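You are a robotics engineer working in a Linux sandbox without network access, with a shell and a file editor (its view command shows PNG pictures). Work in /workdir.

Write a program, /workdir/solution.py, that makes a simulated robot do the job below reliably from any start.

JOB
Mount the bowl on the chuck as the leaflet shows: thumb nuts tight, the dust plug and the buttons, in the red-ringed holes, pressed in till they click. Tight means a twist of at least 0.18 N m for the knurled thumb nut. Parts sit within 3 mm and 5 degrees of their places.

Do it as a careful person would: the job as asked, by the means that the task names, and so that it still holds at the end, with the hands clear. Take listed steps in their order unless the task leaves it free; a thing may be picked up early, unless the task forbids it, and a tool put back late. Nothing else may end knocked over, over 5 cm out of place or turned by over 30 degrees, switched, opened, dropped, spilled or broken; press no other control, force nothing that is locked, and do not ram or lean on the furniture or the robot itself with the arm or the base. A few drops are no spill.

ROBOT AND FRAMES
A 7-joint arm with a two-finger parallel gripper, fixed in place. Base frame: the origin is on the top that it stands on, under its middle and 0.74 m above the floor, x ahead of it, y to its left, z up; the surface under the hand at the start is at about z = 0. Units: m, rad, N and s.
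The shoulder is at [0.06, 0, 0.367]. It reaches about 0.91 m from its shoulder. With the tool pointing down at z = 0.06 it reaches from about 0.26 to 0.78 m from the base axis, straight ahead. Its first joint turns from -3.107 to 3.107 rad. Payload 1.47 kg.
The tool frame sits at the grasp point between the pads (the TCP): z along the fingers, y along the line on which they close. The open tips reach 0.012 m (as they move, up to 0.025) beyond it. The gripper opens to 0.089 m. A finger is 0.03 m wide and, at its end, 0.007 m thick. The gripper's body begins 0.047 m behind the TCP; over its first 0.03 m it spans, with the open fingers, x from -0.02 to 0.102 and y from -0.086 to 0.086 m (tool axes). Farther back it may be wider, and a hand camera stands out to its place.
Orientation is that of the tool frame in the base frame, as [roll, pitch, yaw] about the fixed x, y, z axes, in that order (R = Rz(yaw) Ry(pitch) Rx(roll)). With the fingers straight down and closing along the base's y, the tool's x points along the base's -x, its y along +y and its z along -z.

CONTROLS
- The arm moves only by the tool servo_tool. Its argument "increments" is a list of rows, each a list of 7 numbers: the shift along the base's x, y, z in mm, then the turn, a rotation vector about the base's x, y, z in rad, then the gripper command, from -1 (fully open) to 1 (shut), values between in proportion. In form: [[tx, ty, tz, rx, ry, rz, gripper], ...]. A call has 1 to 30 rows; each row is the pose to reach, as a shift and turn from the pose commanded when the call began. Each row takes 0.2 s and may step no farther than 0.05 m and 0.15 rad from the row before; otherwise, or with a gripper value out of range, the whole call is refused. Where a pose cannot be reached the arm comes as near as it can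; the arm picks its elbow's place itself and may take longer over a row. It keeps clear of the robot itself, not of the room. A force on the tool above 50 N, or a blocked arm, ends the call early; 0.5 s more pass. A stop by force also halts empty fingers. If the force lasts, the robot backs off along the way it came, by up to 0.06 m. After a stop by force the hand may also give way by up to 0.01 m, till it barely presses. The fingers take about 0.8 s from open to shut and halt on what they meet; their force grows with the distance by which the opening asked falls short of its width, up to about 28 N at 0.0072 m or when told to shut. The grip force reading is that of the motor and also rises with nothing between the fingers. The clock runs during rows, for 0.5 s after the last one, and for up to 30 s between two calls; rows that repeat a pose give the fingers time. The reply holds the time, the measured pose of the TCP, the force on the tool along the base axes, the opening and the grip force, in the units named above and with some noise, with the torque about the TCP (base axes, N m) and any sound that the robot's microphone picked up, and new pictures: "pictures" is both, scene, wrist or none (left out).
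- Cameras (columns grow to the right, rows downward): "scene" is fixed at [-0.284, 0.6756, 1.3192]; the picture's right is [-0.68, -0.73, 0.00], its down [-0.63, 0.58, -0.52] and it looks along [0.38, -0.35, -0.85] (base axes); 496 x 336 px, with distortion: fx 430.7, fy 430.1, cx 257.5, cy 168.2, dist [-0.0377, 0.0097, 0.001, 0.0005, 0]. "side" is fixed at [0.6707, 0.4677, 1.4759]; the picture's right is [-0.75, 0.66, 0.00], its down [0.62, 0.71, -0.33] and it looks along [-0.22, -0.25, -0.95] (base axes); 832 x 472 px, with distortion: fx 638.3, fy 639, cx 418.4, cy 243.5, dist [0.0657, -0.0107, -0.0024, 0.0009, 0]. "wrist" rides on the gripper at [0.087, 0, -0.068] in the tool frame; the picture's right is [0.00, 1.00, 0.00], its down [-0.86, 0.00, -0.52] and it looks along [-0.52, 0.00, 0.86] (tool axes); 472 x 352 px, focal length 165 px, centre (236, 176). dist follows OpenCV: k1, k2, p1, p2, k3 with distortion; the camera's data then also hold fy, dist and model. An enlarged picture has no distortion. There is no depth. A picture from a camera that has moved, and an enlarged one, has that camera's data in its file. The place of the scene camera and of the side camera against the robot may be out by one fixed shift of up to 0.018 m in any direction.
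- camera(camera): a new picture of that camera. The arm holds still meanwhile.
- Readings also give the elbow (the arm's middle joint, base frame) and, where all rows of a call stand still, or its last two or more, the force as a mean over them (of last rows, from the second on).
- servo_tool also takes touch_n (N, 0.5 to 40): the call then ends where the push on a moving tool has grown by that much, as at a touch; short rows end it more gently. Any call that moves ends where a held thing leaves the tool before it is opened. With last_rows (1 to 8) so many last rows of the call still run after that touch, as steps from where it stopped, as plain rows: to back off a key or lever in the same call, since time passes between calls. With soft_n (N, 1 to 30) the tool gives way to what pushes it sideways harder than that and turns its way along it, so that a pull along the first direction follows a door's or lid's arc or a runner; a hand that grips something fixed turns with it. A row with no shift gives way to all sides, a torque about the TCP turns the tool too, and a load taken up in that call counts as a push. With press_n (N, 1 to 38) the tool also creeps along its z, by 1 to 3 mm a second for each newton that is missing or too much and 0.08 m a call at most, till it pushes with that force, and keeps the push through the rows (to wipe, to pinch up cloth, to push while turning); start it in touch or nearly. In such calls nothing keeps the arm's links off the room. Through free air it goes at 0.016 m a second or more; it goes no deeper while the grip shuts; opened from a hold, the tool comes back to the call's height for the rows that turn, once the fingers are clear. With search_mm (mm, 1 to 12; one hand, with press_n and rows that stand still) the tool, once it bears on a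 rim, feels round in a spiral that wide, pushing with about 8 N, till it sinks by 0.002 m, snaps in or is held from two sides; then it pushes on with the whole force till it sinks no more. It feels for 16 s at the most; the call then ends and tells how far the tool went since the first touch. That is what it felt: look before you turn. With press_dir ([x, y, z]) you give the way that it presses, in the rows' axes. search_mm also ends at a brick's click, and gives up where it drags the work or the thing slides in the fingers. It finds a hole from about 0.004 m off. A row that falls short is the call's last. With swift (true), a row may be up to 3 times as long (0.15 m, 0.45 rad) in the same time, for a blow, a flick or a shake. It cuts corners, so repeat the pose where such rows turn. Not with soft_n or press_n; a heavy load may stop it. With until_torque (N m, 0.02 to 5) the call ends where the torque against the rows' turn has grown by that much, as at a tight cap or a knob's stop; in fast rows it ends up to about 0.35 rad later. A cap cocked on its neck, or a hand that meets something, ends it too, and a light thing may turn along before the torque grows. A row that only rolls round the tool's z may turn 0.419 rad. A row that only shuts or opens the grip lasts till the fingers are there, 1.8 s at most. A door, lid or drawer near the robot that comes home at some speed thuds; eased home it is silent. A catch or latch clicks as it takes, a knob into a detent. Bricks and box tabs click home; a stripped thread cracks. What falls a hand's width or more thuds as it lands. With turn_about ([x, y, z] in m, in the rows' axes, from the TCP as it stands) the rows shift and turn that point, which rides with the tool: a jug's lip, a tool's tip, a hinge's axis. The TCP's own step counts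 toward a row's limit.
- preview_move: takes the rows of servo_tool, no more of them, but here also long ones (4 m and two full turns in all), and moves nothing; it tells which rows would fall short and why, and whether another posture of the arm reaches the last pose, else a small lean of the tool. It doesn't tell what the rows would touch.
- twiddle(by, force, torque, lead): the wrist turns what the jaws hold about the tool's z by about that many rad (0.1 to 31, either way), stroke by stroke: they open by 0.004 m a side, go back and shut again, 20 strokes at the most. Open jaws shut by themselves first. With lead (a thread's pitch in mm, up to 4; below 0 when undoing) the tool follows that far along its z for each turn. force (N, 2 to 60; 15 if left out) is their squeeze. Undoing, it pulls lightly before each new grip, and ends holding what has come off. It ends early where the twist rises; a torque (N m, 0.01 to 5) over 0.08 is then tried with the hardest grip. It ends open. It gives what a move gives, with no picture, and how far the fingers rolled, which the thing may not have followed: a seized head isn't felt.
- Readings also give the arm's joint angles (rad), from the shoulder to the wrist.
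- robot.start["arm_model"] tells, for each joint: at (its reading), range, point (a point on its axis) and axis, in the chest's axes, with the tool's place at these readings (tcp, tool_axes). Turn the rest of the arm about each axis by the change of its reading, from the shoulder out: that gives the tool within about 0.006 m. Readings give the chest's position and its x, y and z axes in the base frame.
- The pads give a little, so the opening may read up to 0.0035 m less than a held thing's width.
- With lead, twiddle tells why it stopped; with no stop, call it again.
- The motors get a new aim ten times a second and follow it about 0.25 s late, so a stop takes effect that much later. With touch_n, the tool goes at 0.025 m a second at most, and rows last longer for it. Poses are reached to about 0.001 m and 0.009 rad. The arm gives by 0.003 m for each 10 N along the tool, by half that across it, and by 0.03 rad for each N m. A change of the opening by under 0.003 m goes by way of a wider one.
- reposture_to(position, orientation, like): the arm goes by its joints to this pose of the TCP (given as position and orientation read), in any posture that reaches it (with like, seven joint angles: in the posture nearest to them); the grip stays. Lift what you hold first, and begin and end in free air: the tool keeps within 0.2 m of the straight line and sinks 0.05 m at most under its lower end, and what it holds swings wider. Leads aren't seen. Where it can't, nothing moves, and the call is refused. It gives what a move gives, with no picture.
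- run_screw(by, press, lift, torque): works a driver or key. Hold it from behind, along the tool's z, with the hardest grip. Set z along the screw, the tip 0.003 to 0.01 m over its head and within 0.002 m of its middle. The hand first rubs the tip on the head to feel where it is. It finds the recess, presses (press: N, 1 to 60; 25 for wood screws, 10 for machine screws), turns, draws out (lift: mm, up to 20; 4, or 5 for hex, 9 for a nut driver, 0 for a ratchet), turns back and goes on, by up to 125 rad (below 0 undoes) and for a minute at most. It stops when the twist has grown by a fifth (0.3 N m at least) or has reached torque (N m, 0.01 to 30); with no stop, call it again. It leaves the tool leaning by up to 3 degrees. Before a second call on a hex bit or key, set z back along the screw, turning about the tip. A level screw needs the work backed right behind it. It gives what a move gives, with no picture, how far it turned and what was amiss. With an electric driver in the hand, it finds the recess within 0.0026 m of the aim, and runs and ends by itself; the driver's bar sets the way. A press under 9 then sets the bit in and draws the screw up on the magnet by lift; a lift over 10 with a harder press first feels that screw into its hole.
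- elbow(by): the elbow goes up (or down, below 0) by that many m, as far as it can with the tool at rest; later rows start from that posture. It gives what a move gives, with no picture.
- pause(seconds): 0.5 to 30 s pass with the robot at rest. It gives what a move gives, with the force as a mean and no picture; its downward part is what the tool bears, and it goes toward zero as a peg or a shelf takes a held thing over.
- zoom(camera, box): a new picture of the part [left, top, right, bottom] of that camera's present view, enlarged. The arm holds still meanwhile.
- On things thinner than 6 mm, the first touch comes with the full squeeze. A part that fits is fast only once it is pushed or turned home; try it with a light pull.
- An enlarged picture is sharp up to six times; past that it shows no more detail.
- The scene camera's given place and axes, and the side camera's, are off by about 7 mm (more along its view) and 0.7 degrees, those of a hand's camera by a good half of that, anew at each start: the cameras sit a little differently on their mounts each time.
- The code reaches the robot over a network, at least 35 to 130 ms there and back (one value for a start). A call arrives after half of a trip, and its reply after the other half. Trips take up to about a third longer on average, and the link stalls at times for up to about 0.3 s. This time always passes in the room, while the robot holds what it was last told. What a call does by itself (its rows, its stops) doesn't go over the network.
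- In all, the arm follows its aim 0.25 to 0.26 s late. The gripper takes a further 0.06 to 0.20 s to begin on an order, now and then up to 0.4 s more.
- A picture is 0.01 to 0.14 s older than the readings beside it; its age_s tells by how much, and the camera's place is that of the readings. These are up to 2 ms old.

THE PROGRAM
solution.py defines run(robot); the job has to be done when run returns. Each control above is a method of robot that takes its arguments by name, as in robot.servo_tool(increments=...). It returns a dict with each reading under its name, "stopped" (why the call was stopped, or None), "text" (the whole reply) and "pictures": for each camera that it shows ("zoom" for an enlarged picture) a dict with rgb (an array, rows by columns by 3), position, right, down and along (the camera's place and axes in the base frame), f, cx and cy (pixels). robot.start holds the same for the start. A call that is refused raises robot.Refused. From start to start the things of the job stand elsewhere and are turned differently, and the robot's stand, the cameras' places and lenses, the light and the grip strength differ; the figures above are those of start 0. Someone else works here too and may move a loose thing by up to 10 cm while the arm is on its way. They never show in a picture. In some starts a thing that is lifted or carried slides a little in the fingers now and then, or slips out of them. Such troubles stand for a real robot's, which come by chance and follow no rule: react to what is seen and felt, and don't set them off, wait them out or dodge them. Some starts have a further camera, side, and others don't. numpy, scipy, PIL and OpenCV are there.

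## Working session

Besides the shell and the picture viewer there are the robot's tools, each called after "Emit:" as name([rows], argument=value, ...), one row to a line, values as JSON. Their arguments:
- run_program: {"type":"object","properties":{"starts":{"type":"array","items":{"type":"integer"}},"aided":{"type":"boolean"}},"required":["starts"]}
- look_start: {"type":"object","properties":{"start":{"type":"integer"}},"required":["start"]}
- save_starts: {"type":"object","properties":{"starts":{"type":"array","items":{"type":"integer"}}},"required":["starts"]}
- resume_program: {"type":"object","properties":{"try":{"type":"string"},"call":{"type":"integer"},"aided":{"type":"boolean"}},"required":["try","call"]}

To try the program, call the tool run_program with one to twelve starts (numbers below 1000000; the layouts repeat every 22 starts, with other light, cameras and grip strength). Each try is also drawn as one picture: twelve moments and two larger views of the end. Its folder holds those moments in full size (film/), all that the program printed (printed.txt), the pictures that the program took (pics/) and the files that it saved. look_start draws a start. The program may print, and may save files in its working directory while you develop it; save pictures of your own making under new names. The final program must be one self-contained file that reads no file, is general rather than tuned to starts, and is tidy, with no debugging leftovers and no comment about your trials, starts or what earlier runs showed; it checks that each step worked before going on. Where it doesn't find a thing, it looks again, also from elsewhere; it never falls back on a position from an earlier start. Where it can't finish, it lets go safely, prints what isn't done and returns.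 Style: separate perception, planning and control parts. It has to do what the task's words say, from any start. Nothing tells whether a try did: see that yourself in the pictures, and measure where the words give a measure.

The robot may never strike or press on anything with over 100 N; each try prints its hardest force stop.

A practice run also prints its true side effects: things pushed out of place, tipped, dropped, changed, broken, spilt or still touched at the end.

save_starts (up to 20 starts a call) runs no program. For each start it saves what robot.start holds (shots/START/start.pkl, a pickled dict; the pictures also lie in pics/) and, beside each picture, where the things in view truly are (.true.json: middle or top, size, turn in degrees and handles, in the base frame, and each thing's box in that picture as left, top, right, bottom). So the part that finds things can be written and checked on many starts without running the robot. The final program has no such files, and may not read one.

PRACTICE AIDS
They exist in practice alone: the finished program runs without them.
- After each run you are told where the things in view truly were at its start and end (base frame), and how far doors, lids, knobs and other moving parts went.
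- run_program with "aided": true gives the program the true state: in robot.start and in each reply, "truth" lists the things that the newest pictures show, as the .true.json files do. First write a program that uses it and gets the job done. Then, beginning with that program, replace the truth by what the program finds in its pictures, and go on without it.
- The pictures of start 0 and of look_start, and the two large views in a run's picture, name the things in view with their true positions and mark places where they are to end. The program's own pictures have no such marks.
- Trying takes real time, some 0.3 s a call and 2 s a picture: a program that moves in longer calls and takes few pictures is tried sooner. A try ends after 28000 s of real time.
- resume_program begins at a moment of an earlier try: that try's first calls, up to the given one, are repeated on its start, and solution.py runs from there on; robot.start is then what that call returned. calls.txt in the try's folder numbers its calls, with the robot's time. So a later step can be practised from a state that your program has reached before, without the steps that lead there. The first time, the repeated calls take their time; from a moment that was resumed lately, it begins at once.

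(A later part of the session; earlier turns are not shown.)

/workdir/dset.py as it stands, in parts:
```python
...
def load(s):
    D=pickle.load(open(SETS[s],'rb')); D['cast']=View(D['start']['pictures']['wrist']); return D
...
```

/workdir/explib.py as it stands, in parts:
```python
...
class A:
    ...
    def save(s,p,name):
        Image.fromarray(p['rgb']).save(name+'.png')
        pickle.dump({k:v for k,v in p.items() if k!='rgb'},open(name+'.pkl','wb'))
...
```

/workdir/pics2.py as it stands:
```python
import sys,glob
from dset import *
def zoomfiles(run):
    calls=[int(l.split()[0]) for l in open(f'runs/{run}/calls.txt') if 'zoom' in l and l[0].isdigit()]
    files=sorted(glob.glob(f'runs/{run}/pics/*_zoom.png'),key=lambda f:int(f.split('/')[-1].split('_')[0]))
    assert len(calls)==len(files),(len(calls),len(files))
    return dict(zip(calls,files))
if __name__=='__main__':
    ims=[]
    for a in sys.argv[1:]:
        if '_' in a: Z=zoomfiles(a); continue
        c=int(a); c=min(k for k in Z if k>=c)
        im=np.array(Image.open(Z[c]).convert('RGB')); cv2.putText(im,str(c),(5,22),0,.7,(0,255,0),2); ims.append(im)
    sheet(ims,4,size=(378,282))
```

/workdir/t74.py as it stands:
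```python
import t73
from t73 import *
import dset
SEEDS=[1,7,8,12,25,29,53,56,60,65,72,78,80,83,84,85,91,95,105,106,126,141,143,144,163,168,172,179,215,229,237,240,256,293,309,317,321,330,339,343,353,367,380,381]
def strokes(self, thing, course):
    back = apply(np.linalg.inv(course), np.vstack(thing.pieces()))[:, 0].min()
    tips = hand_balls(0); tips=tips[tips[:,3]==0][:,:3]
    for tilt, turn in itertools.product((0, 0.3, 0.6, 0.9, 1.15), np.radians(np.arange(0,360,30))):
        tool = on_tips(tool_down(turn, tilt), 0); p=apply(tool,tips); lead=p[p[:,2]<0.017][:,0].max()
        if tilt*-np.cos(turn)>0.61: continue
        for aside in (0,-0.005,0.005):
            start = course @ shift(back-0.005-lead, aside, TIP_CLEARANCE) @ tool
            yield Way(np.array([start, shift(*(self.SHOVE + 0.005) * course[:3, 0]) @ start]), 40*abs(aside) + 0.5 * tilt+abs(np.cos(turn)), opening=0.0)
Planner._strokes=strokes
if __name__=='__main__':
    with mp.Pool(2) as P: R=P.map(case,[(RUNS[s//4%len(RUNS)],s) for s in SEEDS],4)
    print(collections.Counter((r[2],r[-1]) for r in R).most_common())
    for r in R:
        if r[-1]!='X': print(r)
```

Emit:
run_program(starts=[144,145,146,147,148,149,150,151,152,153,154,155])

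```text
start 144: the program ran to its end; ended at 2143 s after 792 calls; force stops 0; side effects: bj jaw3 is still touched; picture: runs/060_start144/film.png
truly, at the start (base frame, m): bowl jaw middle [0.078, 0.278, 0.005], turned 45.0 degrees; bowl jaw middle [-0.148, 0.248, 0.005], turned -127.0 degrees; bowl jaw middle [0.202, 0.458, 0.005], turned 54.0 degrees; bowl jaw middle [0.078, 0.606, 0.005], turned -34.0 degrees; upturned cherry bowl middle [0.658, -0.027, 0.035], turned -108.0 degrees; red dust plug middle [0.363, -0.189, 0.02], turned -12.0 degrees; knurled thumb nut middle [0.209, 0.083, 0.009], turned 71.0 degrees; rubber button middle [0.156, 0.016, 0.015], turned 129.0 degrees; rubber button middle [0.586, -0.211, 0.015], turned -23.0 degrees; knurled thumb nut middle [0.482, 0.157, 0.009], turned -100.0 degrees; rubber button middle [0.423, 0.032, 0.015], turned 60.0 degrees; rubber button middle [0.312, 0.053, 0.009], turned 49.0 degrees; knurled thumb nut middle [0.372, 0.081, 0.009], turned -3.0 degrees; rubber button middle [0.47, 0.315, 0.015], turned -127.0 degrees; rubber button middle [0.507, -0.226, 0.015], turned -105.0 degrees; knurled thumb nut middle [0.52, 0.075, 0.009], turned 106.0 degrees
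truly, at the end (base frame, m): bowl jaw middle [0.304, 0.163, 0.093], turned -135.0 degrees; bowl jaw middle [0.205, 0.261, 0.093], turned 46.0 degrees; bowl jaw middle [0.303, 0.261, 0.093], turned -45.0 degrees; bowl jaw middle [0.205, 0.164, 0.093], turned 133.0 degrees; upturned cherry bowl middle [0.253, 0.211, 0.133], turned -77.0 degrees; knurled thumb nut middle [0.222, 0.18, 0.107], turned 163.0 degrees; rubber button middle [0.22, 0.294, 0.104], turned 98.0 degrees; rubber button middle [0.219, 0.131, 0.104], turned -128.0 degrees; knurled thumb nut middle [0.287, 0.245, 0.107], turned 178.0 degrees; rubber button middle [0.336, 0.246, 0.104], turned 90.0 degrees; rubber button middle [0.172, 0.18, 0.104], turned 121.0 degrees; knurled thumb nut middle [0.287, 0.18, 0.107], turned -131.0 degrees; rubber button middle [0.337, 0.178, 0.104], turned -142.0 degrees; rubber button middle [0.172, 0.246, 0.104], turned 31.0 degrees; knurled thumb nut middle [0.222, 0.245, 0.107], turned 113.0 degrees; rubber button middle [0.289, 0.13, 0.104], turned 178.0 degrees
All parts are mounted.

start 145: the program ran to its end; ended at 2256 s after 985 calls; force stops 0; side effects: none; picture: runs/060_start145/film.png
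truly, at the start (base frame, m): bowl jaw middle [0.19, 0.21, 0.005], turned 2.0 degrees; bowl jaw middle [0.208, 0.517, 0.005], turned -146.0 degrees; bowl jaw middle [0.391, 0.311, 0.005], turned -2.0 degrees; bowl jaw middle [0.42, 0.526, 0.005], turned 54.0 degrees; upturned cherry bowl middle [0.507, -0.343, 0.035], turned 7.0 degrees; red dust plug middle [0.444, -0.125, 0.02], turned -139.0 degrees; knurled thumb nut middle [0.425, -0.073, 0.009], turned -44.0 degrees; rubber button middle [0.266, -0.12, 0.015], turned -87.0 degrees; rubber button middle [0.221, -0.393, 0.015], turned -132.0 degrees; knurled thumb nut middle [0.469, 0.004, 0.009], turned 97.0 degrees; rubber button middle [0.377, -0.174, 0.015], turned 168.0 degrees; rubber button middle [0.157, -0.381, 0.015], turned -5.0 degrees; knurled thumb nut middle [0.532, 0.048, 0.009], turned 105.0 degrees; rubber button middle [0.456, -0.189, 0.015], turned -84.0 degrees; rubber button middle [0.26, -0.231, 0.015], turned -116.0 degrees; knurled thumb nut middle [0.459, 0.117, 0.009], turned 61.0 degrees
truly, at the end (base frame, m): bowl jaw middle [0.399, 0.071, 0.093], turned -90.0 degrees; bowl jaw middle [0.261, 0.07, 0.093], turned 90.0 degrees; bowl jaw middle [0.329, 0.139, 0.093], turned 2.0 degrees; bowl jaw middle [0.33, 0.001, 0.093], turned -180.0 degrees; upturned cherry bowl middle [0.331, 0.07, 0.133], turned 98.0 degrees; red dust plug middle [0.33, 0.07, 0.088], turned -64.0 degrees; knurled thumb nut middle [0.376, 0.07, 0.107], turned -161.0 degrees; rubber button middle [0.412, 0.037, 0.104], turned -42.0 degrees; rubber button middle [0.248, 0.104, 0.104], turned -42.0 degrees; knurled thumb nut middle [0.33, 0.024, 0.107], turned 122.0 degrees; rubber button middle [0.412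, 0.105, 0.104], turned -147.0 degrees; rubber button middle [0.248, 0.036, 0.104], turned -136.0 degrees; knurled thumb nut middle [0.33, 0.116, 0.107], turned -148.0 degrees; rubber button middle [0.362, 0.153, 0.104], turned -24.0 degrees; rubber button middle [0.294, 0.151, 0.104], turned -86.0 degrees; knurled thumb nut middle [0.284, 0.07, 0.107], turned 152.0 degrees
All parts are mounted.

start 146: the program ran to its end; ended at 1868 s after 745 calls; force stops 0; side effects: none; picture: runs/060_start146/film.png
truly, at the start (base frame, m): bowl jaw middle [0.217, 0.121, 0.005], turned 87.0 degrees; bowl jaw middle [0.074, 0.274, 0.005], turned 81.0 degrees; bowl jaw middle [0.186, 0.459, 0.005], turned -1.0 degrees; bowl jaw middle [-0.031, 0.469, 0.005], turned -6.0 degrees; upturned cherry bowl middle [0.7, 0.545, 0.035], turned 72.0 degrees; red dust plug middle [0.453, 0.626, 0.02], turned -176.0 degrees; knurled thumb nut middle [0.654, 0.372, 0.009], turned -148.0 degrees; rubber button middle [0.621, 0.025, 0.015], turned 76.0 degrees; rubber button middle [0.841, 0.202, 0.015], turned 51.0 degrees; knurled thumb nut middle [0.373, 0.619, 0.009], turned -49.0 degrees; rubber button middle [0.533, 0.39, 0.015], turned 51.0 degrees; rubber button middle [0.578, 0.044, 0.015], turned 8.0 degrees; knurled thumb nut middle [0.485, 0.563, 0.009], turned -98.0 degrees; rubber button middle [0.607, -0.021, 0.015], turned 115.0 degrees; rubber button middle [0.551, 0.106, 0.015], turned 40.0 degrees; knurled thumb nut middle [0.411, 0.454, 0.009], turned 80.0 degrees
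truly, at the end (base frame, m): bowl jaw middle [0.399, 0.33, 0.093], turned -90.0 degrees; bowl jaw middle [0.33, 0.399, 0.093], turned 0.0 degrees; bowl jaw middle [0.33, 0.261, 0.093], turned -180.0 degrees; bowl jaw middle [0.261, 0.33, 0.093], turned 90.0 degrees; upturned cherry bowl middle [0.329, 0.331, 0.133], turned -61.0 degrees; knurled thumb nut middle [0.33, 0.376, 0.107], turned 129.0 degrees; rubber button middle [0.364, 0.412, 0.104], turned 136.0 degrees; rubber button middle [0.248, 0.296, 0.104], turned -143.0 degrees; rubber button middle [0.296, 0.248, 0.104], turned 81.0 degrees; rubber button middle [0.412, 0.364, 0.104], turned 53.0 degrees; rubber button middle [0.296, 0.412, 0.104], turned 161.0 degrees; rubber button middle [0.412, 0.296, 0.104], turned 70.0 degrees; knurled thumb nut middle [0.284, 0.33, 0.107], turned 153.0 degrees; rubber button middle [0.365, 0.248, 0.104], turned -91.0 degrees; rubber button middle [0.248, 0.364, 0.104], turned 22.0 degrees; peg board middle [0.63, 0.235, 0.009], turned 0.0 degrees
All parts are mounted.

start 147: the program ran to its end; ended at 1941 s after 744 calls; force stops 0; side effects: none; picture: runs/060_start147/film.png
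truly, at the start (base frame, m): bowl jaw middle [0.287, 0.179, 0.005], turned -36.0 degrees; bowl jaw middle [0.251, 0.46, 0.005], turned -67.0 degrees; bowl jaw middle [0.466, 0.159, 0.005], turned -111.0 degrees; bowl jaw middle [0.45, 0.43, 0.005], turned 95.0 degrees; upturned cherry bowl middle [0.567, -0.402, 0.035], turned -5.0 degrees; red dust plug middle [0.363, -0.523, 0.02], turned -74.0 degrees; knurled thumb nut middle [0.525, -0.154, 0.009], turned 66.0 degrees; rubber button middle [0.265, -0.523, 0.015], turned 146.0 degrees; rubber button middle [0.451, -0.173, 0.015], turned 161.0 degrees; knurled thumb nut middle [0.364, -0.401, 0.009], turned 94.0 degrees; rubber button middle [0.359, -0.16, 0.015], turned -52.0 degrees; rubber button middle [0.411, -0.32, 0.015], turned -68.0 degrees; knurled thumb nut middle [0.423, -0.379, 0.009], turned -98.0 degrees; rubber button middle [0.459, 0.01, 0.015], turned -99.0 degrees; rubber button middle [0.481, -0.055, 0.015], turned 24.0 degrees; knurled thumb nut middle [0.563, -0.098, 0.009], turned 15.0 degrees
truly, at the end (base frame, m): bowl jaw middle [0.399, -0.03, 0.093], turned -90.0 degrees; bowl jaw middle [0.33, -0.099, 0.093], turned 180.0 degrees; bowl jaw middle [0.331, 0.039, 0.093], turned -1.0 degrees; bowl jaw middle [0.261, -0.029, 0.093], turned 88.0 degrees; upturned cherry bowl middle [0.33, -0.03, 0.133], turned 25.0 degrees; knurled thumb nut middle [0.376, -0.03, 0.107], turned 123.0 degrees; rubber button middle [0.296, -0.112, 0.104], turned 176.0 degrees; rubber button middle [0.365, 0.052, 0.104], turned 71.0 degrees; knurled thumb nut middle [0.33, -0.076, 0.107], turned 136.0 degrees; rubber button middle [0.247, -0.063, 0.104], turned -169.0 degrees; rubber button middle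 [0.297, 0.052, 0.104], turned -24.0 degrees; knurled thumb nut middle [0.284, -0.03, 0.107], turned -55.0 degrees; rubber button middle [0.364, -0.112, 0.104], turned -132.0 degrees; rubber button middle [0.413, -0.064, 0.104], turned 25.0 degrees; knurled thumb nut middle [0.33, 0.016, 0.107], turned -25.0 degrees; rubber button middle [0.249, 0.005, 0.104], turned 46.0 degrees
All parts are mounted.

start 148: the program ran to its end; ended at 1712 s after 697 calls; force stops 0; side effects: none; picture: runs/060_start148/film.png
truly, at the start (base frame, m): bowl jaw middle [0.242, 0.182, 0.005], turned -12.0 degrees; bowl jaw middle [0.14, 0.374, 0.005], turned -126.0 degrees; bowl jaw middle [0.41, 0.165, 0.005], turned 80.0 degrees; bowl jaw middle [0.39, 0.377, 0.005], turned -68.0 degrees; upturned cherry bowl middle [0.38, -0.331, 0.035], turned -4.0 degrees; red dust plug middle [0.5, -0.066, 0.02], turned -2.0 degrees; knurled thumb nut middle [0.068, -0.262, 0.009], turned -47.0 degrees; rubber button middle [0.262, -0.188, 0.015], turned 98.0 degrees; rubber button middle [0.283, -0.493, 0.015], turned -29.0 degrees; knurled thumb nut middle [0.509, -0.127, 0.009], turned 134.0 degrees; rubber button middle [0.003, -0.363, 0.015], turned 82.0 degrees; rubber button middle [0.222, -0.54, 0.015], turned -15.0 degrees; knurled thumb nut middle [0.575, -0.305, 0.009], turned -112.0 degrees; rubber button middle [0.082, -0.448, 0.015], turned 143.0 degrees; rubber button middle [0.133, -0.138, 0.015], turned -68.0 degrees; knurled thumb nut middle [0.421, 0.034, 0.009], turned -165.0 degrees
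truly, at the end (base frame, m): bowl jaw middle [0.28, -0.099, 0.093], turned -180.0 degrees; bowl jaw middle [0.211, -0.03, 0.093], turned 90.0 degrees; bowl jaw middle [0.349, -0.03, 0.093], turned -90.0 degrees; bowl jaw middle [0.28, 0.039, 0.093], turned 0.0 degrees; upturned cherry bowl middle [0.281, -0.03, 0.133], turned -124.0 degrees; red dust plug middle [0.28, -0.03, 0.088], turned 103.0 degrees; knurled thumb nut middle [0.326, -0.03, 0.107], turned -8.0 degrees; rubber button middle [0.246, -0.112, 0.104], turned 173.0 degrees; rubber button middle [0.362, 0.004, 0.104], turned 46.0 degrees; knurled thumb nut middle [0.28, -0.076, 0.107], turned -156.0 degrees; rubber button middle [0.363, -0.064, 0.104], turned -173.0 degrees; rubber button middle [0.246, 0.052, 0.104], turned -180.0 degrees; knurled thumb nut middle [0.28, 0.016, 0.107], turned 95.0 degrees; rubber button middle [0.314, 0.052, 0.104], turned -127.0 degrees; rubber button middle [0.198, -0.064, 0.104], turned 73.0 degrees; knurled thumb nut middle [0.234, -0.03, 0.107], turned 129.0 degrees
All parts are mounted.

start 149: the program ran to its end; ended at 1761 s after 702 calls; force stops 0; side effects: none; picture: runs/060_start149/film.png
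truly, at the start (base frame, m): bowl jaw middle [0.244, 0.136, 0.005], turned -18.0 degrees; bowl jaw middle [0.197, 0.408, 0.005], turned -51.0 degrees; bowl jaw middle [0.433, 0.171, 0.005], turned -33.0 degrees; bowl jaw middle [0.446, 0.419, 0.005], turned 7.0 degrees; upturned cherry bowl middle [0.499, -0.358, 0.035], turned -90.0 degrees; red dust plug middle [0.065, -0.252, 0.02], turned 21.0 degrees; knurled thumb nut middle [0.514, -0.051, 0.009], turned -9.0 degrees; rubber button middle [0.254, -0.142, 0.015], turned 19.0 degrees; rubber button middle [0.172, -0.318, 0.015], turned -76.0 degrees; knurled thumb nut middle [0.441, -0.153, 0.009], turned 175.0 degrees; rubber button middle [0.101, -0.389, 0.015], turned -38.0 degrees; rubber button middle [0.472, -0.106, 0.015], turned 66.0 degrees; knurled thumb nut middle [0.502, 0.024, 0.009], turned 30.0 degrees; rubber button middle [0.564, -0.254, 0.015], turned 94.0 degrees; rubber button middle [0.414, -0.233, 0.015], turned 167.0 degrees; knurled thumb nut middle [0.342, -0.414, 0.009], turned 96.0 degrees
truly, at the end (base frame, m): bowl jaw middle [0.329, -0.099, 0.093], turned 178.0 degrees; bowl jaw middle [0.33, 0.039, 0.093], turned 0.0 degrees; bowl jaw middle [0.399, -0.03, 0.093], turned -90.0 degrees; bowl jaw middle [0.261, -0.03, 0.093], turned 90.0 degrees; upturned cherry bowl middle [0.33, -0.03, 0.133], turned -60.0 degrees; knurled thumb nut middle [0.33, 0.016, 0.107], turned -61.0 degrees; rubber button middle [0.248, -0.064, 0.104], turned 52.0 degrees; rubber button middle [0.413, 0.004, 0.104], turned 104.0 degrees; knurled thumb nut middle [0.33, -0.076, 0.107], turned 125.0 degrees; rubber button middle [0.296, 0.052, 0.104], turned 67.0 degrees; rubber button middle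 [0.294, -0.111, 0.104], turned 51.0 degrees; knurled thumb nut middle [0.376, -0.03, 0.107], turned -19.0 degrees; rubber button middle [0.364, 0.052, 0.104], turned 139.0 degrees; rubber button middle [0.413, -0.064, 0.104], turned -178.0 degrees; rubber button middle [0.248, 0.004, 0.104], turned 173.0 degrees; rubber button middle [0.362, -0.113, 0.104], turned 18.0 degrees
All parts are mounted.

start 150: the program ran to its end; ended at 1634 s after 670 calls; force stops 0; side effects: none; picture: runs/060_start150/film.png
truly, at the start (base frame, m): bowl jaw middle [0.21, 0.119, 0.005], turned 32.0 degrees; bowl jaw middle [0.112, 0.35, 0.005], turned 124.0 degrees; bowl jaw middle [0.392, 0.137, 0.005], turned 92.0 degrees; bowl jaw middle [0.323, 0.385, 0.005], turned 149.0 degrees; upturned cherry bowl middle [0.473, -0.505, 0.035], turned 79.0 degrees; red dust plug middle [0.411, -0.308, 0.02], turned -148.0 degrees; knurled thumb nut middle [0.456, -0.119, 0.009], turned -70.0 degrees; rubber button middle [0.065, -0.482, 0.015], turned 118.0 degrees; rubber button middle [0.059, -0.243, 0.015], turned 101.0 degrees; knurled thumb nut middle [0.563, -0.274, 0.009], turned -38.0 degrees; rubber button middle [0.461, -0.329, 0.015], turned -143.0 degrees; rubber button middle [0.368, -0.356, 0.015], turned 30.0 degrees; knurled thumb nut middle [0.494, -0.244, 0.009], turned -126.0 degrees; rubber button middle [0.264, -0.602, 0.015], turned -147.0 degrees; rubber button middle [0.276, -0.358, 0.015], turned -143.0 degrees; knurled thumb nut middle [0.321, -0.228, 0.009], turned 10.0 degrees
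truly, at the end (base frame, m): bowl jaw middle [0.28, -0.149, 0.093], turned -180.0 degrees; bowl jaw middle [0.28, -0.011, 0.093], turned 0.0 degrees; bowl jaw middle [0.349, -0.081, 0.093], turned -90.0 degrees; bowl jaw middle [0.211, -0.08, 0.093], turned 90.0 degrees; upturned cherry bowl middle [0.279, -0.08, 0.133], turned -100.0 degrees; red dust plug middle [0.28, -0.08, 0.088], turned -118.0 degrees; knurled thumb nut middle [0.28, -0.126, 0.107], turned -166.0 degrees; rubber button middle [0.246, 0.002, 0.104], turned -152.0 degrees; rubber button middle [0.314, -0.162, 0.104], turned 160.0 degrees; knurled thumb nut middle [0.28, -0.034, 0.107], turned 179.0 degrees; rubber button middle [0.315, 0.002, 0.104], turned 52.0 degrees; rubber button middle [0.363, -0.047, 0.104], turned 60.0 degrees; knurled thumb nut middle [0.326, -0.08, 0.107], turned -23.0 degrees; rubber button middle [0.198, -0.114, 0.104], turned 48.0 degrees; rubber button middle [0.362, -0.115, 0.104], turned -99.0 degrees; knurled thumb nut middle [0.234, -0.08, 0.107], turned -7.0 degrees
All parts are mounted.

start 151: the program ran to its end; ended at 1836 s after 712 calls; force stops 0; side effects: none; picture: runs/060_start151/film.png
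truly, at the start (base frame, m): bowl jaw middle [0.187, 0.26, 0.005], turned -117.0 degrees; bowl jaw middle [0.137, 0.5, 0.005], turned -179.0 degrees; bowl jaw middle [0.445, 0.307, 0.005], turned -50.0 degrees; bowl jaw middle [0.371, 0.528, 0.005], turned 25.0 degrees; upturned cherry bowl middle [0.533, -0.243, 0.035], turned 36.0 degrees; red dust plug middle [0.503, -0.092, 0.02], turned 173.0 degrees; knurled thumb nut middle [0.356, -0.12, 0.009], turned -172.0 degrees; rubber button middle [0.446, -0.099, 0.015], turned -41.0 degrees; rubber button middle [0.151, -0.293, 0.015], turned -141.0 degrees; knurled thumb nut middle [0.526, 0.091, 0.009], turned -122.0 degrees; rubber button middle [0.353, -0.315, 0.015], turned -48.0 degrees; knurled thumb nut middle [0.541, 0.036, 0.009], turned 95.0 degrees; rubber button middle [0.348, -0.273, 0.015], turned -171.0 degrees; rubber button middle [0.081, -0.28, 0.015], turned 145.0 degrees; knurled thumb nut middle [0.326, -0.231, 0.009], turned 170.0 degrees; rubber button middle [0.427, -0.03, 0.015], turned 56.0 degrees
truly, at the end (base frame, m): bowl jaw middle [0.399, 0.071, 0.093], turned -88.0 degrees; bowl jaw middle [0.33, 0.001, 0.093], turned -180.0 degrees; bowl jaw middle [0.329, 0.139, 0.093], turned 1.0 degrees; bowl jaw middle [0.261, 0.07, 0.093], turned 90.0 degrees; upturned cherry bowl middle [0.33, 0.071, 0.133], turned 95.0 degrees; red dust plug middle [0.33, 0.07, 0.088], turned -159.0 degrees; knurled thumb nut middle [0.376, 0.07, 0.107], turned 62.0 degrees; rubber button middle [0.411, 0.105, 0.104], turned -9.0 degrees; rubber button middle [0.247, 0.104, 0.104], turned -67.0 degrees; knurled thumb nut middle [0.33, 0.116, 0.107], turned 110.0 degrees; rubber button middle [0.295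, 0.151, 0.104], turned 140.0 degrees; rubber button middle [0.296, -0.012, 0.104], turned 76.0 degrees; rubber button middle [0.364, -0.012, 0.104], turned -125.0 degrees; rubber button middle [0.248, 0.036, 0.104], turned -110.0 degrees; knurled thumb nut middle [0.33, 0.024, 0.107], turned 66.0 degrees; rubber button middle [0.413, 0.037, 0.104], turned 56.0 degrees
All parts are mounted.

start 152: the program ran to its end; ended at 2278 s after 1279 calls; force stops 0; side effects: none; picture: runs/060_start152/film.png
truly, at the start (base frame, m): bowl jaw middle [0.242, 0.18, 0.005], turned -103.0 degrees; bowl jaw middle [0.056, 0.284, 0.005], turned 74.0 degrees; bowl jaw middle [0.4, 0.16, 0.005], turned -4.0 degrees; bowl jaw middle [0.449, 0.456, 0.005], turned 1.0 degrees; upturned cherry bowl middle [0.508, -0.332, 0.035], turned 159.0 degrees; red dust plug middle [0.052, -0.344, 0.02], turned 7.0 degrees; knurled thumb nut middle [0.448, -0.049, 0.009], turned 102.0 degrees; rubber button middle [0.227, -0.154, 0.015], turned 132.0 degrees; rubber button middle [0.251, -0.212, 0.009], turned 94.0 degrees; knurled thumb nut middle [0.509, -0.107, 0.009], turned -99.0 degrees; rubber button middle [0.289, -0.223, 0.015], turned 34.0 degrees; rubber button middle [0.101, -0.346, 0.015], turned 162.0 degrees; knurled thumb nut middle [0.469, 0.006, 0.009], turned -173.0 degrees; rubber button middle [0.358, -0.275, 0.015], turned -131.0 degrees; rubber button middle [0.1, -0.45, 0.015], turned 98.0 degrees; knurled thumb nut middle [0.424, -0.194, 0.009], turned -159.0 degrees
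truly, at the end (base frame, m): bowl jaw middle [0.349, -0.03, 0.093], turned -90.0 degrees; bowl jaw middle [0.28, -0.099, 0.093], turned -180.0 degrees; bowl jaw middle [0.28, 0.039, 0.093], turned 0.0 degrees; bowl jaw middle [0.211, -0.03, 0.093], turned 90.0 degrees; upturned cherry bowl middle [0.281, -0.03, 0.133], turned -171.0 degrees; red dust plug middle [0.28, -0.03, 0.088], turned 82.0 degrees; knurled thumb nut middle [0.326, -0.03, 0.107], turned 69.0 degrees; rubber button middle [0.314, -0.112, 0.104], turned -149.0 degrees; rubber button middle [0.198, 0.004, 0.104], turned 50.0 degrees; knurled thumb nut middle [0.234, -0.03, 0.107], turned 51.0 degrees; rubber button middle [0.362, -0.064, 0.104], turned 64.0 degrees; rubber button middle [0.246, 0.052, 0.104], turned -93.0 degrees; knurled thumb nut middle [0.28, -0.076, 0.107], turned 21.0 degrees; rubber button middle [0.314, 0.052, 0.104], turned -71.0 degrees; rubber button middle [0.198, -0.064, 0.104], turned 98.0 degrees; knurled thumb nut middle [0.28, 0.016, 0.107], turned -73.0 degrees
All parts are mounted.

start 153: the program ran to its end; ended at 1773 s after 716 calls; force stops 0; side effects: none; picture: runs/060_start153/film.png
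truly, at the start (base frame, m): bowl jaw middle [0.182, 0.191, 0.005], turned -5.0 degrees; bowl jaw middle [0.241, 0.425, 0.005], turned -116.0 degrees; bowl jaw middle [0.378, 0.154, 0.005], turned -16.0 degrees; bowl jaw middle [0.413, 0.447, 0.005], turned 90.0 degrees; upturned cherry bowl middle [0.485, -0.399, 0.035], turned 8.0 degrees; red dust plug middle [0.047, -0.226, 0.02], turned 46.0 degrees; knurled thumb nut middle [0.542, -0.036, 0.009], turned 106.0 degrees; rubber button middle [0.358, -0.384, 0.015], turned -118.0 degrees; rubber button middle [0.093, -0.254, 0.015], turned 58.0 degrees; knurled thumb nut middle [0.432, -0.13, 0.009], turned 85.0 degrees; rubber button middle [0.092, -0.469, 0.015], turned -79.0 degrees; rubber button middle [0.234, -0.516, 0.015], turned 91.0 degrees; knurled thumb nut middle [0.476, -0.015, 0.009], turned -165.0 degrees; rubber button middle [0.094, -0.308, 0.015], turned 1.0 degrees; rubber button middle [0.412, -0.254, 0.015], turned 155.0 degrees; knurled thumb nut middle [0.574, -0.167, 0.009], turned 16.0 degrees
truly, at the end (base frame, m): bowl jaw middle [0.399, -0.031, 0.093], turned -90.0 degrees; bowl jaw middle [0.33, 0.039, 0.093], turned 0.0 degrees; bowl jaw middle [0.33, -0.099, 0.093], turned -180.0 degrees; bowl jaw middle [0.261, -0.03, 0.093], turned 90.0 degrees; upturned cherry bowl middle [0.329, -0.031, 0.133], turned 68.0 degrees; red dust plug middle [0.33, -0.03, 0.088], turned 121.0 degrees; knurled thumb nut middle [0.376, -0.03, 0.107], turned 180.0 degrees; rubber button middle [0.412, -0.065, 0.104], turned -61.0 degrees; rubber button middle [0.365, -0.112, 0.104], turned 103.0 degrees; knurled thumb nut middle [0.33, -0.076, 0.107], turned -27.0 degrees; rubber button middle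 [0.248, -0.064, 0.104], turned -4.0 degrees; rubber button middle [0.296, 0.053, 0.104], turned -29.0 degrees; knurled thumb nut middle [0.284, -0.03, 0.107], turned 11.0 degrees; rubber button middle [0.413, 0.003, 0.104], turned 93.0 degrees; rubber button middle [0.296, -0.112, 0.104], turned 171.0 degrees; knurled thumb nut middle [0.33, 0.016, 0.107], turned 58.0 degrees
All parts are mounted.

start 154: the program ran to its end; ended at 1818 s after 727 calls; force stops 0; side effects: none; picture: runs/060_start154/film.png
truly, at the start (base frame, m): bowl jaw middle [0.204, 0.254, 0.005], turned -17.0 degrees; bowl jaw middle [0.185, 0.52, 0.005], turned 105.0 degrees; bowl jaw middle [0.435, 0.308, 0.005], turned 25.0 degrees; bowl jaw middle [0.383, 0.496, 0.005], turned 95.0 degrees; upturned cherry bowl middle [0.497, -0.313, 0.035], turned -35.0 degrees; red dust plug middle [-0.014, -0.23, 0.02], turned 70.0 degrees; knurled thumb nut middle [0.478, 0.127, 0.009], turned -75.0 degrees; rubber button middle [0.337, -0.069, 0.015], turned -163.0 degrees; rubber button middle [0.506, 0.011, 0.015], turned -42.0 degrees; knurled thumb nut middle [0.53, 0.07, 0.009], turned -31.0 degrees; rubber button middle [0.165, -0.381, 0.015], turned -69.0 degrees; rubber button middle [0.205, -0.433, 0.015], turned 33.0 degrees; knurled thumb nut middle [0.491, -0.064, 0.009], turned -159.0 degrees; rubber button middle [0.145, -0.051, 0.015], turned 46.0 degrees; rubber button middle [0.407, -0.122, 0.015], turned -85.0 degrees; knurled thumb nut middle [0.557, 0.006, 0.009], turned 42.0 degrees
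truly, at the end (base frame, m): bowl jaw middle [0.399, 0.07, 0.093], turned -90.0 degrees; bowl jaw middle [0.329, 0.001, 0.093], turned 178.0 degrees; bowl jaw middle [0.331, 0.139, 0.093], turned -1.0 degrees; bowl jaw middle [0.261, 0.07, 0.093], turned 90.0 degrees; upturned cherry bowl middle [0.329, 0.07, 0.133], turned 12.0 degrees; red dust plug middle [0.33, 0.07, 0.088], turned -170.0 degrees; knurled thumb nut middle [0.376, 0.07, 0.107], turned -108.0 degrees; rubber button middle [0.412, 0.036, 0.104], turned -73.0 degrees; rubber button middle [0.413, 0.104, 0.104], turned -27.0 degrees; knurled thumb nut middle [0.33, 0.116, 0.107], turned 10.0 degrees; rubber button middle [0.248, 0.036, 0.104], turned 81.0 degrees; rubber button middle [0.294, -0.012, 0.104], turned -86.0 degrees; knurled thumb nut middle [0.284, 0.07, 0.107], turned -133.0 degrees; rubber button middle [0.362, -0.014, 0.104], turned 136.0 degrees; rubber button middle [0.365, 0.151, 0.104], turned -43.0 degrees; knurled thumb nut middle [0.33, 0.024, 0.107], turned -160.0 degrees
All parts are mounted.

start 155: the program ran to its end; ended at 2218 s after 915 calls; force stops 0; side effects: none; picture: runs/060_start155/film.png
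truly, at the start (base frame, m): bowl jaw middle [0.224, 0.166, 0.005], turned 123.0 degrees; bowl jaw middle [0.333, 0.393, 0.005], turned -84.0 degrees; bowl jaw middle [0.438, 0.159, 0.005], turned -71.0 degrees; bowl jaw middle [0.486, 0.36, 0.005], turned -1.0 degrees; upturned cherry bowl middle [0.433, -0.341, 0.035], turned -98.0 degrees; red dust plug middle [0.399, -0.202, 0.02], turned -26.0 degrees; knurled thumb nut middle [0.624, -0.31, 0.009], turned -10.0 degrees; rubber button middle [0.458, -0.15, 0.015], turned -125.0 degrees; rubber button middle [0.087, -0.511, 0.015], turned -81.0 degrees; knurled thumb nut middle [0.464, -0.015, 0.009], turned 164.0 degrees; rubber button middle [0.075, -0.324, 0.015], turned 10.0 degrees; rubber button middle [0.305, -0.333, 0.015], turned 102.0 degrees; knurled thumb nut middle [0.355, -0.567, 0.009], turned -19.0 degrees; rubber button middle [0.506, -0.207, 0.015], turned -59.0 degrees; rubber button middle [0.552, -0.283, 0.015], turned 148.0 degrees; knurled thumb nut middle [0.582, -0.212, 0.009], turned 21.0 degrees
truly, at the end (base frame, m): bowl jaw middle [0.399, -0.08, 0.093], turned -90.0 degrees; bowl jaw middle [0.261, -0.08, 0.093], turned 90.0 degrees; bowl jaw middle [0.33, -0.149, 0.093], turned -180.0 degrees; bowl jaw middle [0.33, -0.011, 0.093], turned 0.0 degrees; upturned cherry bowl middle [0.33, -0.08, 0.133], turned -68.0 degrees; red dust plug middle [0.33, -0.08, 0.088], turned -10.0 degrees; knurled thumb nut middle [0.376, -0.08, 0.107], turned 85.0 degrees; rubber button middle [0.296, -0.162, 0.104], turned -141.0 degrees; rubber button middle [0.248, -0.114, 0.104], turned -21.0 degrees; knurled thumb nut middle [0.284, -0.08, 0.107], turned -167.0 degrees; rubber button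 middle [0.296, 0.002, 0.104], turned 100.0 degrees; rubber button middle [0.412, -0.114, 0.104], turned -138.0 degrees; rubber button middle [0.364, -0.162, 0.104], turned -59.0 degrees; rubber button middle [0.364, 0.002, 0.104], turned 178.0 degrees; knurled thumb nut middle [0.33, -0.126, 0.107], turned 57.0 degrees; rubber button middle [0.248, -0.046, 0.104], turned 24.0 degrees
All parts are mounted.
```

```bash
cd /workdir; ls runs/060_start152 runs/060_start152/film | head -40; for s in $(seq 144 155); do echo -n "$s: "; cat runs/060_start$s/printed.txt | tr '\n' ' '; echo; done; head -c 1500 runs/060_start152/calls.txt
```

```text
runs/060_start152:
calls.txt
film
film.png
pics
printed.txt
solution.py

runs/060_start152/film:
00_0s.png
01_51s.png
02_110s.png
03_186s.png
04_293s.png
05_455s.png
06_702s.png
07_866s.png
08_1155s.png
09_1502s.png
10_1878s.png
11_2278s.png
144: All parts are mounted. 
145: All parts are mounted. 
146: All parts are mounted. 
147: All parts are mounted. 
148: All parts are mounted. 
149: All parts are mounted. 
150: All parts are mounted. 
151: All parts are mounted. 
152: All parts are mounted. 
153: All parts are mounted. 
154: All parts are mounted. 
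155: All parts are mounted. 
1 1.7 s reposture_to
2 3.3 s reposture_to
3 3.3 s zoom
4 3.4 s zoom
5 4.7 s reposture_to
6 4.7 s zoom
7 4.8 s zoom
8 6.1 s reposture_to
9 6.2 s zoom
10 6.3 s zoom
11 8.3 s reposture_to
12 8.3 s zoom
13 8.4 s zoom
14 9.7 s reposture_to
15 9.8 s zoom
16 9.8 s zoom
17 11.3 s reposture_to
18 11.3 s zoom
19 11.4 s zoom
20 13.4 s reposture_to
21 13.5 s zoom
22 13.6 s zoom
23 15.0 s reposture_to
24 15.1 s zoom
25 15.2 s zoom
26 16.6 s reposture_to
27 16.7 s zoom
28 16.8 s zoom
29 18.1 s reposture_to
30 18.1 s zoom
31 18.2 s zoom
32 22.3 s reposture_to
33 24.6 s reposture_to
34 26.0 s reposture_to
35 27.2 s reposture_to
36 27.3 s zoom
37 27.3 s zoom
38 32.7 s reposture_to
39 35.3 s reposture_to
40 35.3 s zoom
41 36.9 s reposture_to
42 37.0 s zoom
43 39.6 s reposture_to
44 39.7 s zoom
45 41.9 s reposture_to
46 42.0 s zoom
47 44.7 s reposture_to
48 44.8 s zoom
49 45.9 s reposture_to
50 46.0 s zoom
51 51.2 s reposture_to
52 51.3 s zoom
53 51.4 s zoom
54 55.2 s reposture_to
55 55.3 s zoom
56 55.4 s zoom
57 63.3 s servo_tool
58 64.7 s reposture_to
59 64.8 s preview_move
60 64.8 s zoom
61 67.2 s servo_tool
62 69.6 s servo_tool
63 71.0 s servo_tool
64 73.3 s servo_tool
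65 75.1 s servo_tool
66 78.3 s reposture_to
67 78.4 s preview_move
68 82.1 s servo_tool
69 84.1 s servo_tool
70 87.6 s servo_tool
71 88.6 s servo_tool
72 90.2 s servo_tool
73 91.1 s servo_tool
74 94.4 s reposture_to
75 95.3 s reposture_to
76 96.8 s servo_tool
77 96.9 s zoom
78 97.0 s zoom
79 98.9 s reposture_to
80 98.9 s zoom
```

View /workdir/runs/060_start152/film.png

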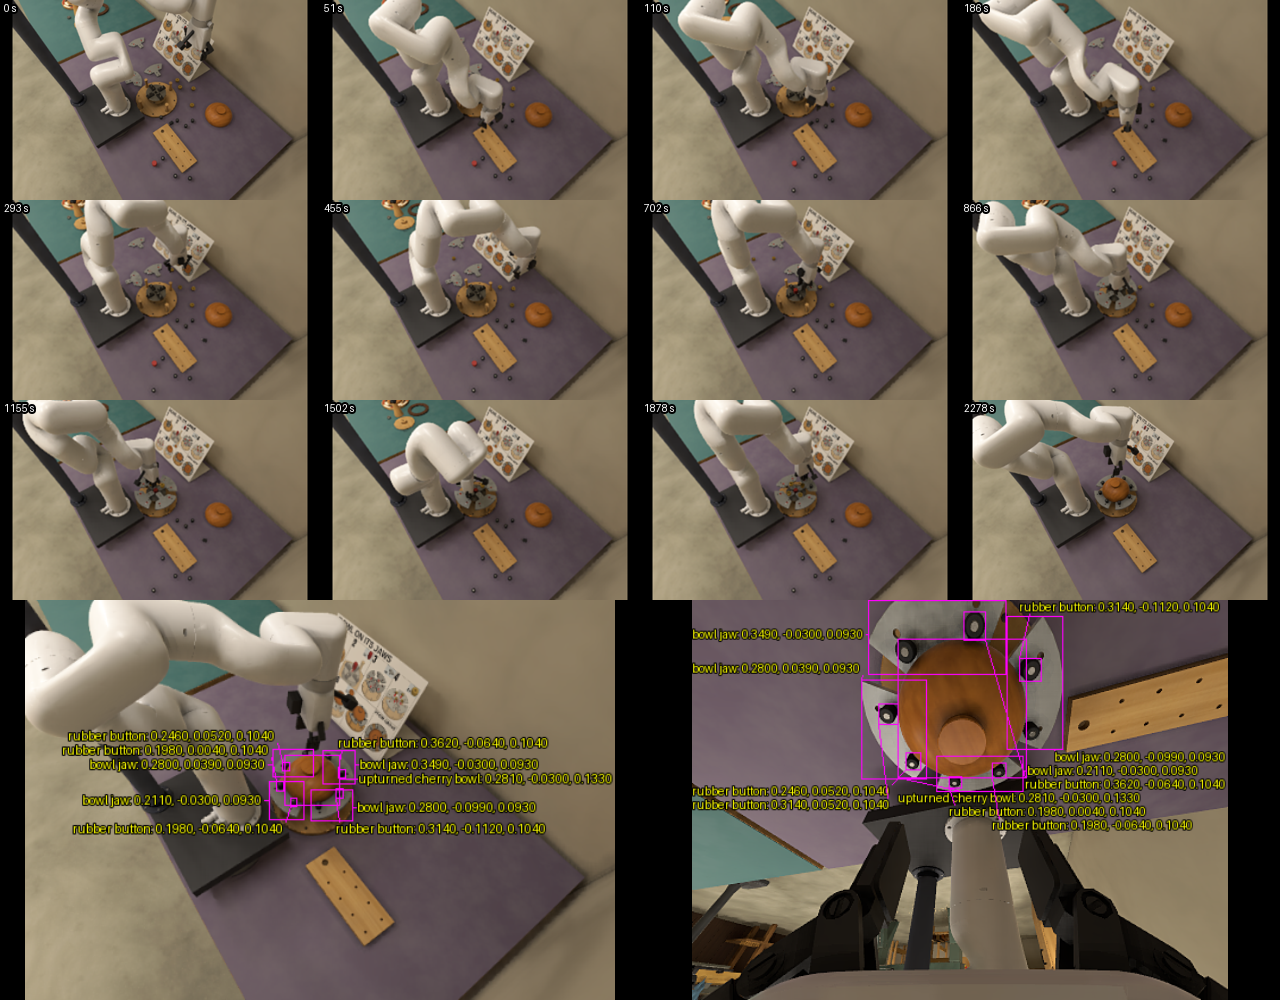

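View /workdir/runs/060_start144/film.png

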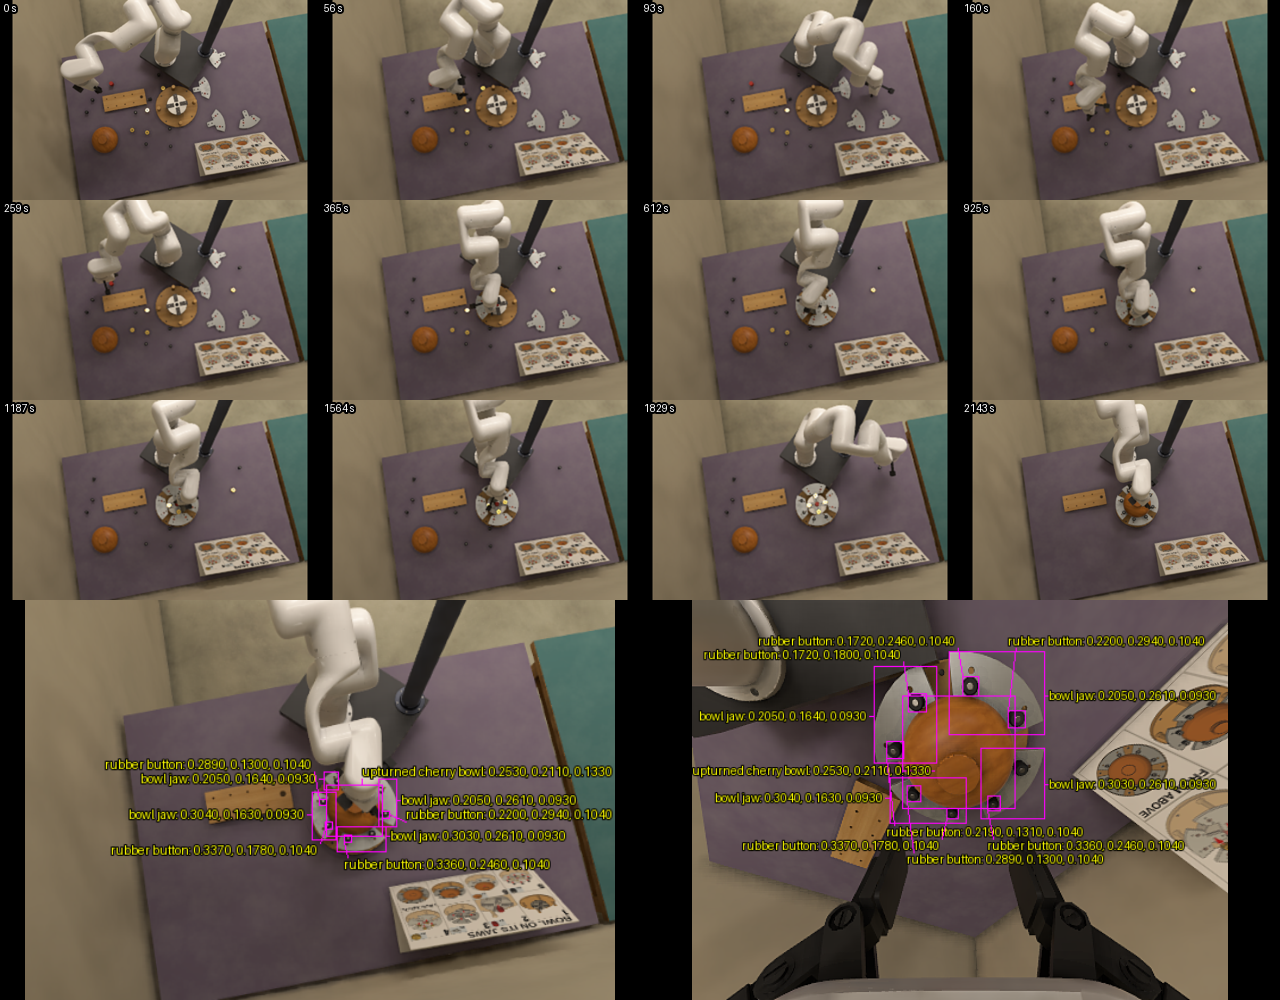

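```bash
cd /workdir && cat t70.py; ls runs/060_start144/pics | tail -8; ls runs | grep -E "start(11|12|33|34|55|56|121|122|143|144)$"; ls runs/060_start144/film; python -c "
from PIL import Image
print(Image.open('runs/060_start144/film/'+sorted(__import__('os').listdir('runs/060_start144/film'))[-1]).size)"
```

```text
import sys,glob,json
from dset import *
from pics2 import zoomfiles
run=sys.argv[1]; P=np.array([float(x) for x in sys.argv[2].split(',')]); lo,hi=int(sys.argv[3]),int(sys.argv[4])
Z=zoomfiles(run); out=[]
for c,f in Z.items():
    if not lo<=c<=hi: continue
    d=json.load(open(f.replace('.png','.json')))
    r=P-np.array(d['position']); z=r@np.array(d['along'])
    if z<.02: continue
    u=d['f']*(r@np.array(d['right']))/z+d['cx']; v=d['f']*(r@np.array(d['down']))/z+d['cy']
    im=np.array(Image.open(f).convert('RGB'))
    if 10<u<im.shape[1]-10 and 10<v<im.shape[0]-10:
        h=max(int(d['f']*.07/z),10); im=cv2.copyMakeBorder(im,h,h,h,h,0)[int(v):int(v)+2*h,int(u):int(u)+2*h]
        im=cv2.resize(im,(200,200)); cv2.putText(im,str(c),(5,22),0,.6,(0,255,0),2); out.append(im)
print(len(out))
step=max(1,int(np.ceil(len(out)/42)))
sheet(out[::step],7,size=(200,200))
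833_zoom.json
833_zoom.png
834_zoom.json
834_zoom.png
838_zoom.json
838_zoom.png
854_zoom.json
854_zoom.png
017_start12
027_start11
027_start12
032_start11
032_start12
033_start11
034_start11
035_start33
035_start34
052_start121
052_start122
057_start143
060_start144
00_0s.png
01_56s.png
02_93s.png
03_160s.png
04_259s.png
05_365s.png
06_612s.png
07_925s.png
08_1187s.png
09_1564s.png
10_1829s.png
11_2143s.png
(640, 400)
```

```bash
cd /workdir && sed 's/\*\.07\/z/*.03\/z/; s/(200,200)/(300,300)/g; s/len(out)\/42/len(out)\/20/; s/sheet(out\[::step\],7/sheet(out[::step],5/' t70.py > t74.py && python t74.py 060_start144 0.135,0.19,0.098 250 800
```

```text
7
```

View /workdir/tmp/m.png

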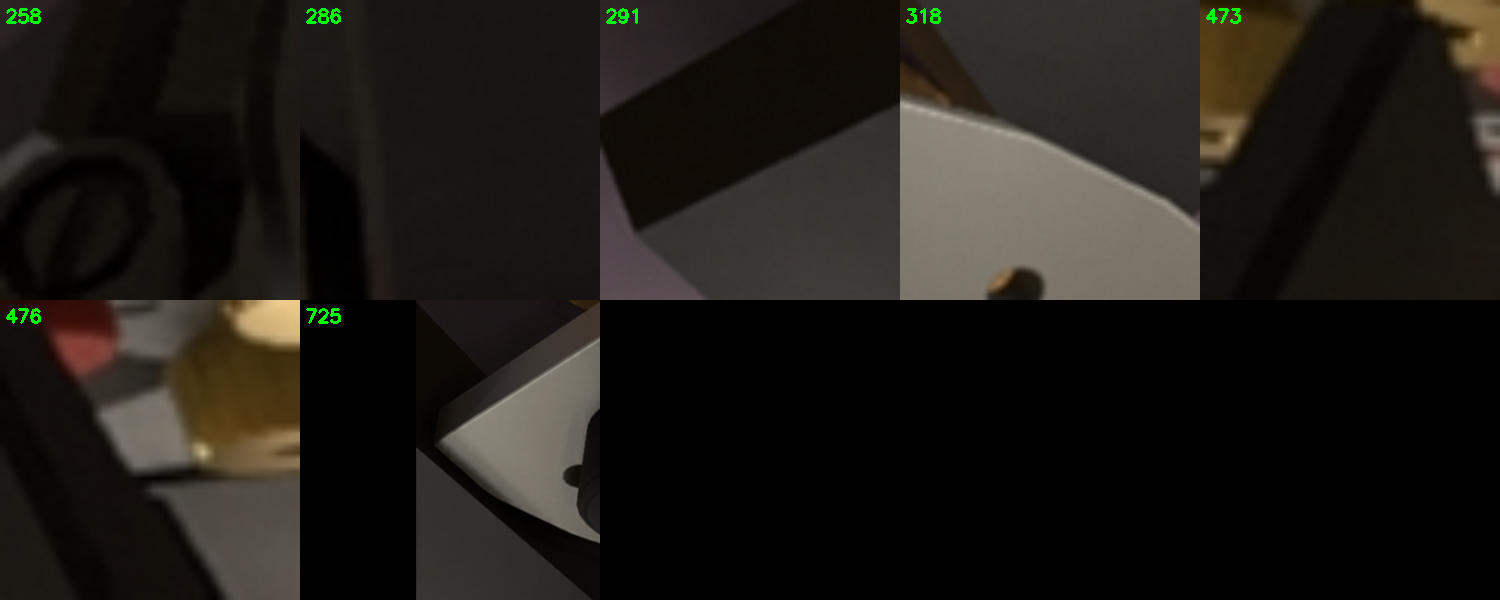

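```bash
cd /workdir && cat > t75.py <<'E'
import sys,json
from dset import *
from pics2 import zoomfiles
Z=zoomfiles('060_start144'); out=[]
for c in (318,725):
    f=Z[c]; d=json.load(open(f.replace('.png','.json'))); im=np.array(Image.open(f).convert('RGB'))
    print(c,f,im.shape,d['position'],d['along'],d['f'])
    g=(255*(im/255.)**.55).astype(np.uint8); out.append(cv2.resize(g,(944,704)))
Image.fromarray(np.hstack(out)).save('tmp/m.png')
E
python t75.py; sed -n 300,322p runs/060_start144/calls.txt
```

```text
318 runs/060_start144/pics/360_zoom.png (352, 472, 3) [0.163, 0.1211, 0.2402] [0.3709, 0.3665, -0.8533] 198.0
725 runs/060_start144/pics/789_zoom.png (352, 472, 3) [0.2259, 0.2721, 0.2097] [-0.3934, -0.6819, -0.6167] 879.3
300 475.9 s reposture_to
301 476.0 s zoom
302 476.2 s zoom
303 480.6 s reposture_to
304 480.7 s zoom
305 480.9 s zoom
306 483.5 s servo_tool
307 487.9 s reposture_to
308 488.0 s preview_move
309 488.1 s zoom
310 491.0 s servo_tool
311 493.4 s servo_tool
312 494.8 s servo_tool
313 497.2 s servo_tool
314 499.0 s servo_tool
315 499.2 s zoom
316 504.0 s reposture_to
317 504.1 s preview_move
318 504.2 s zoom
319 506.1 s servo_tool
320 510.8 s servo_tool
321 514.0 s servo_tool
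322 515.2 s servo_tool
```

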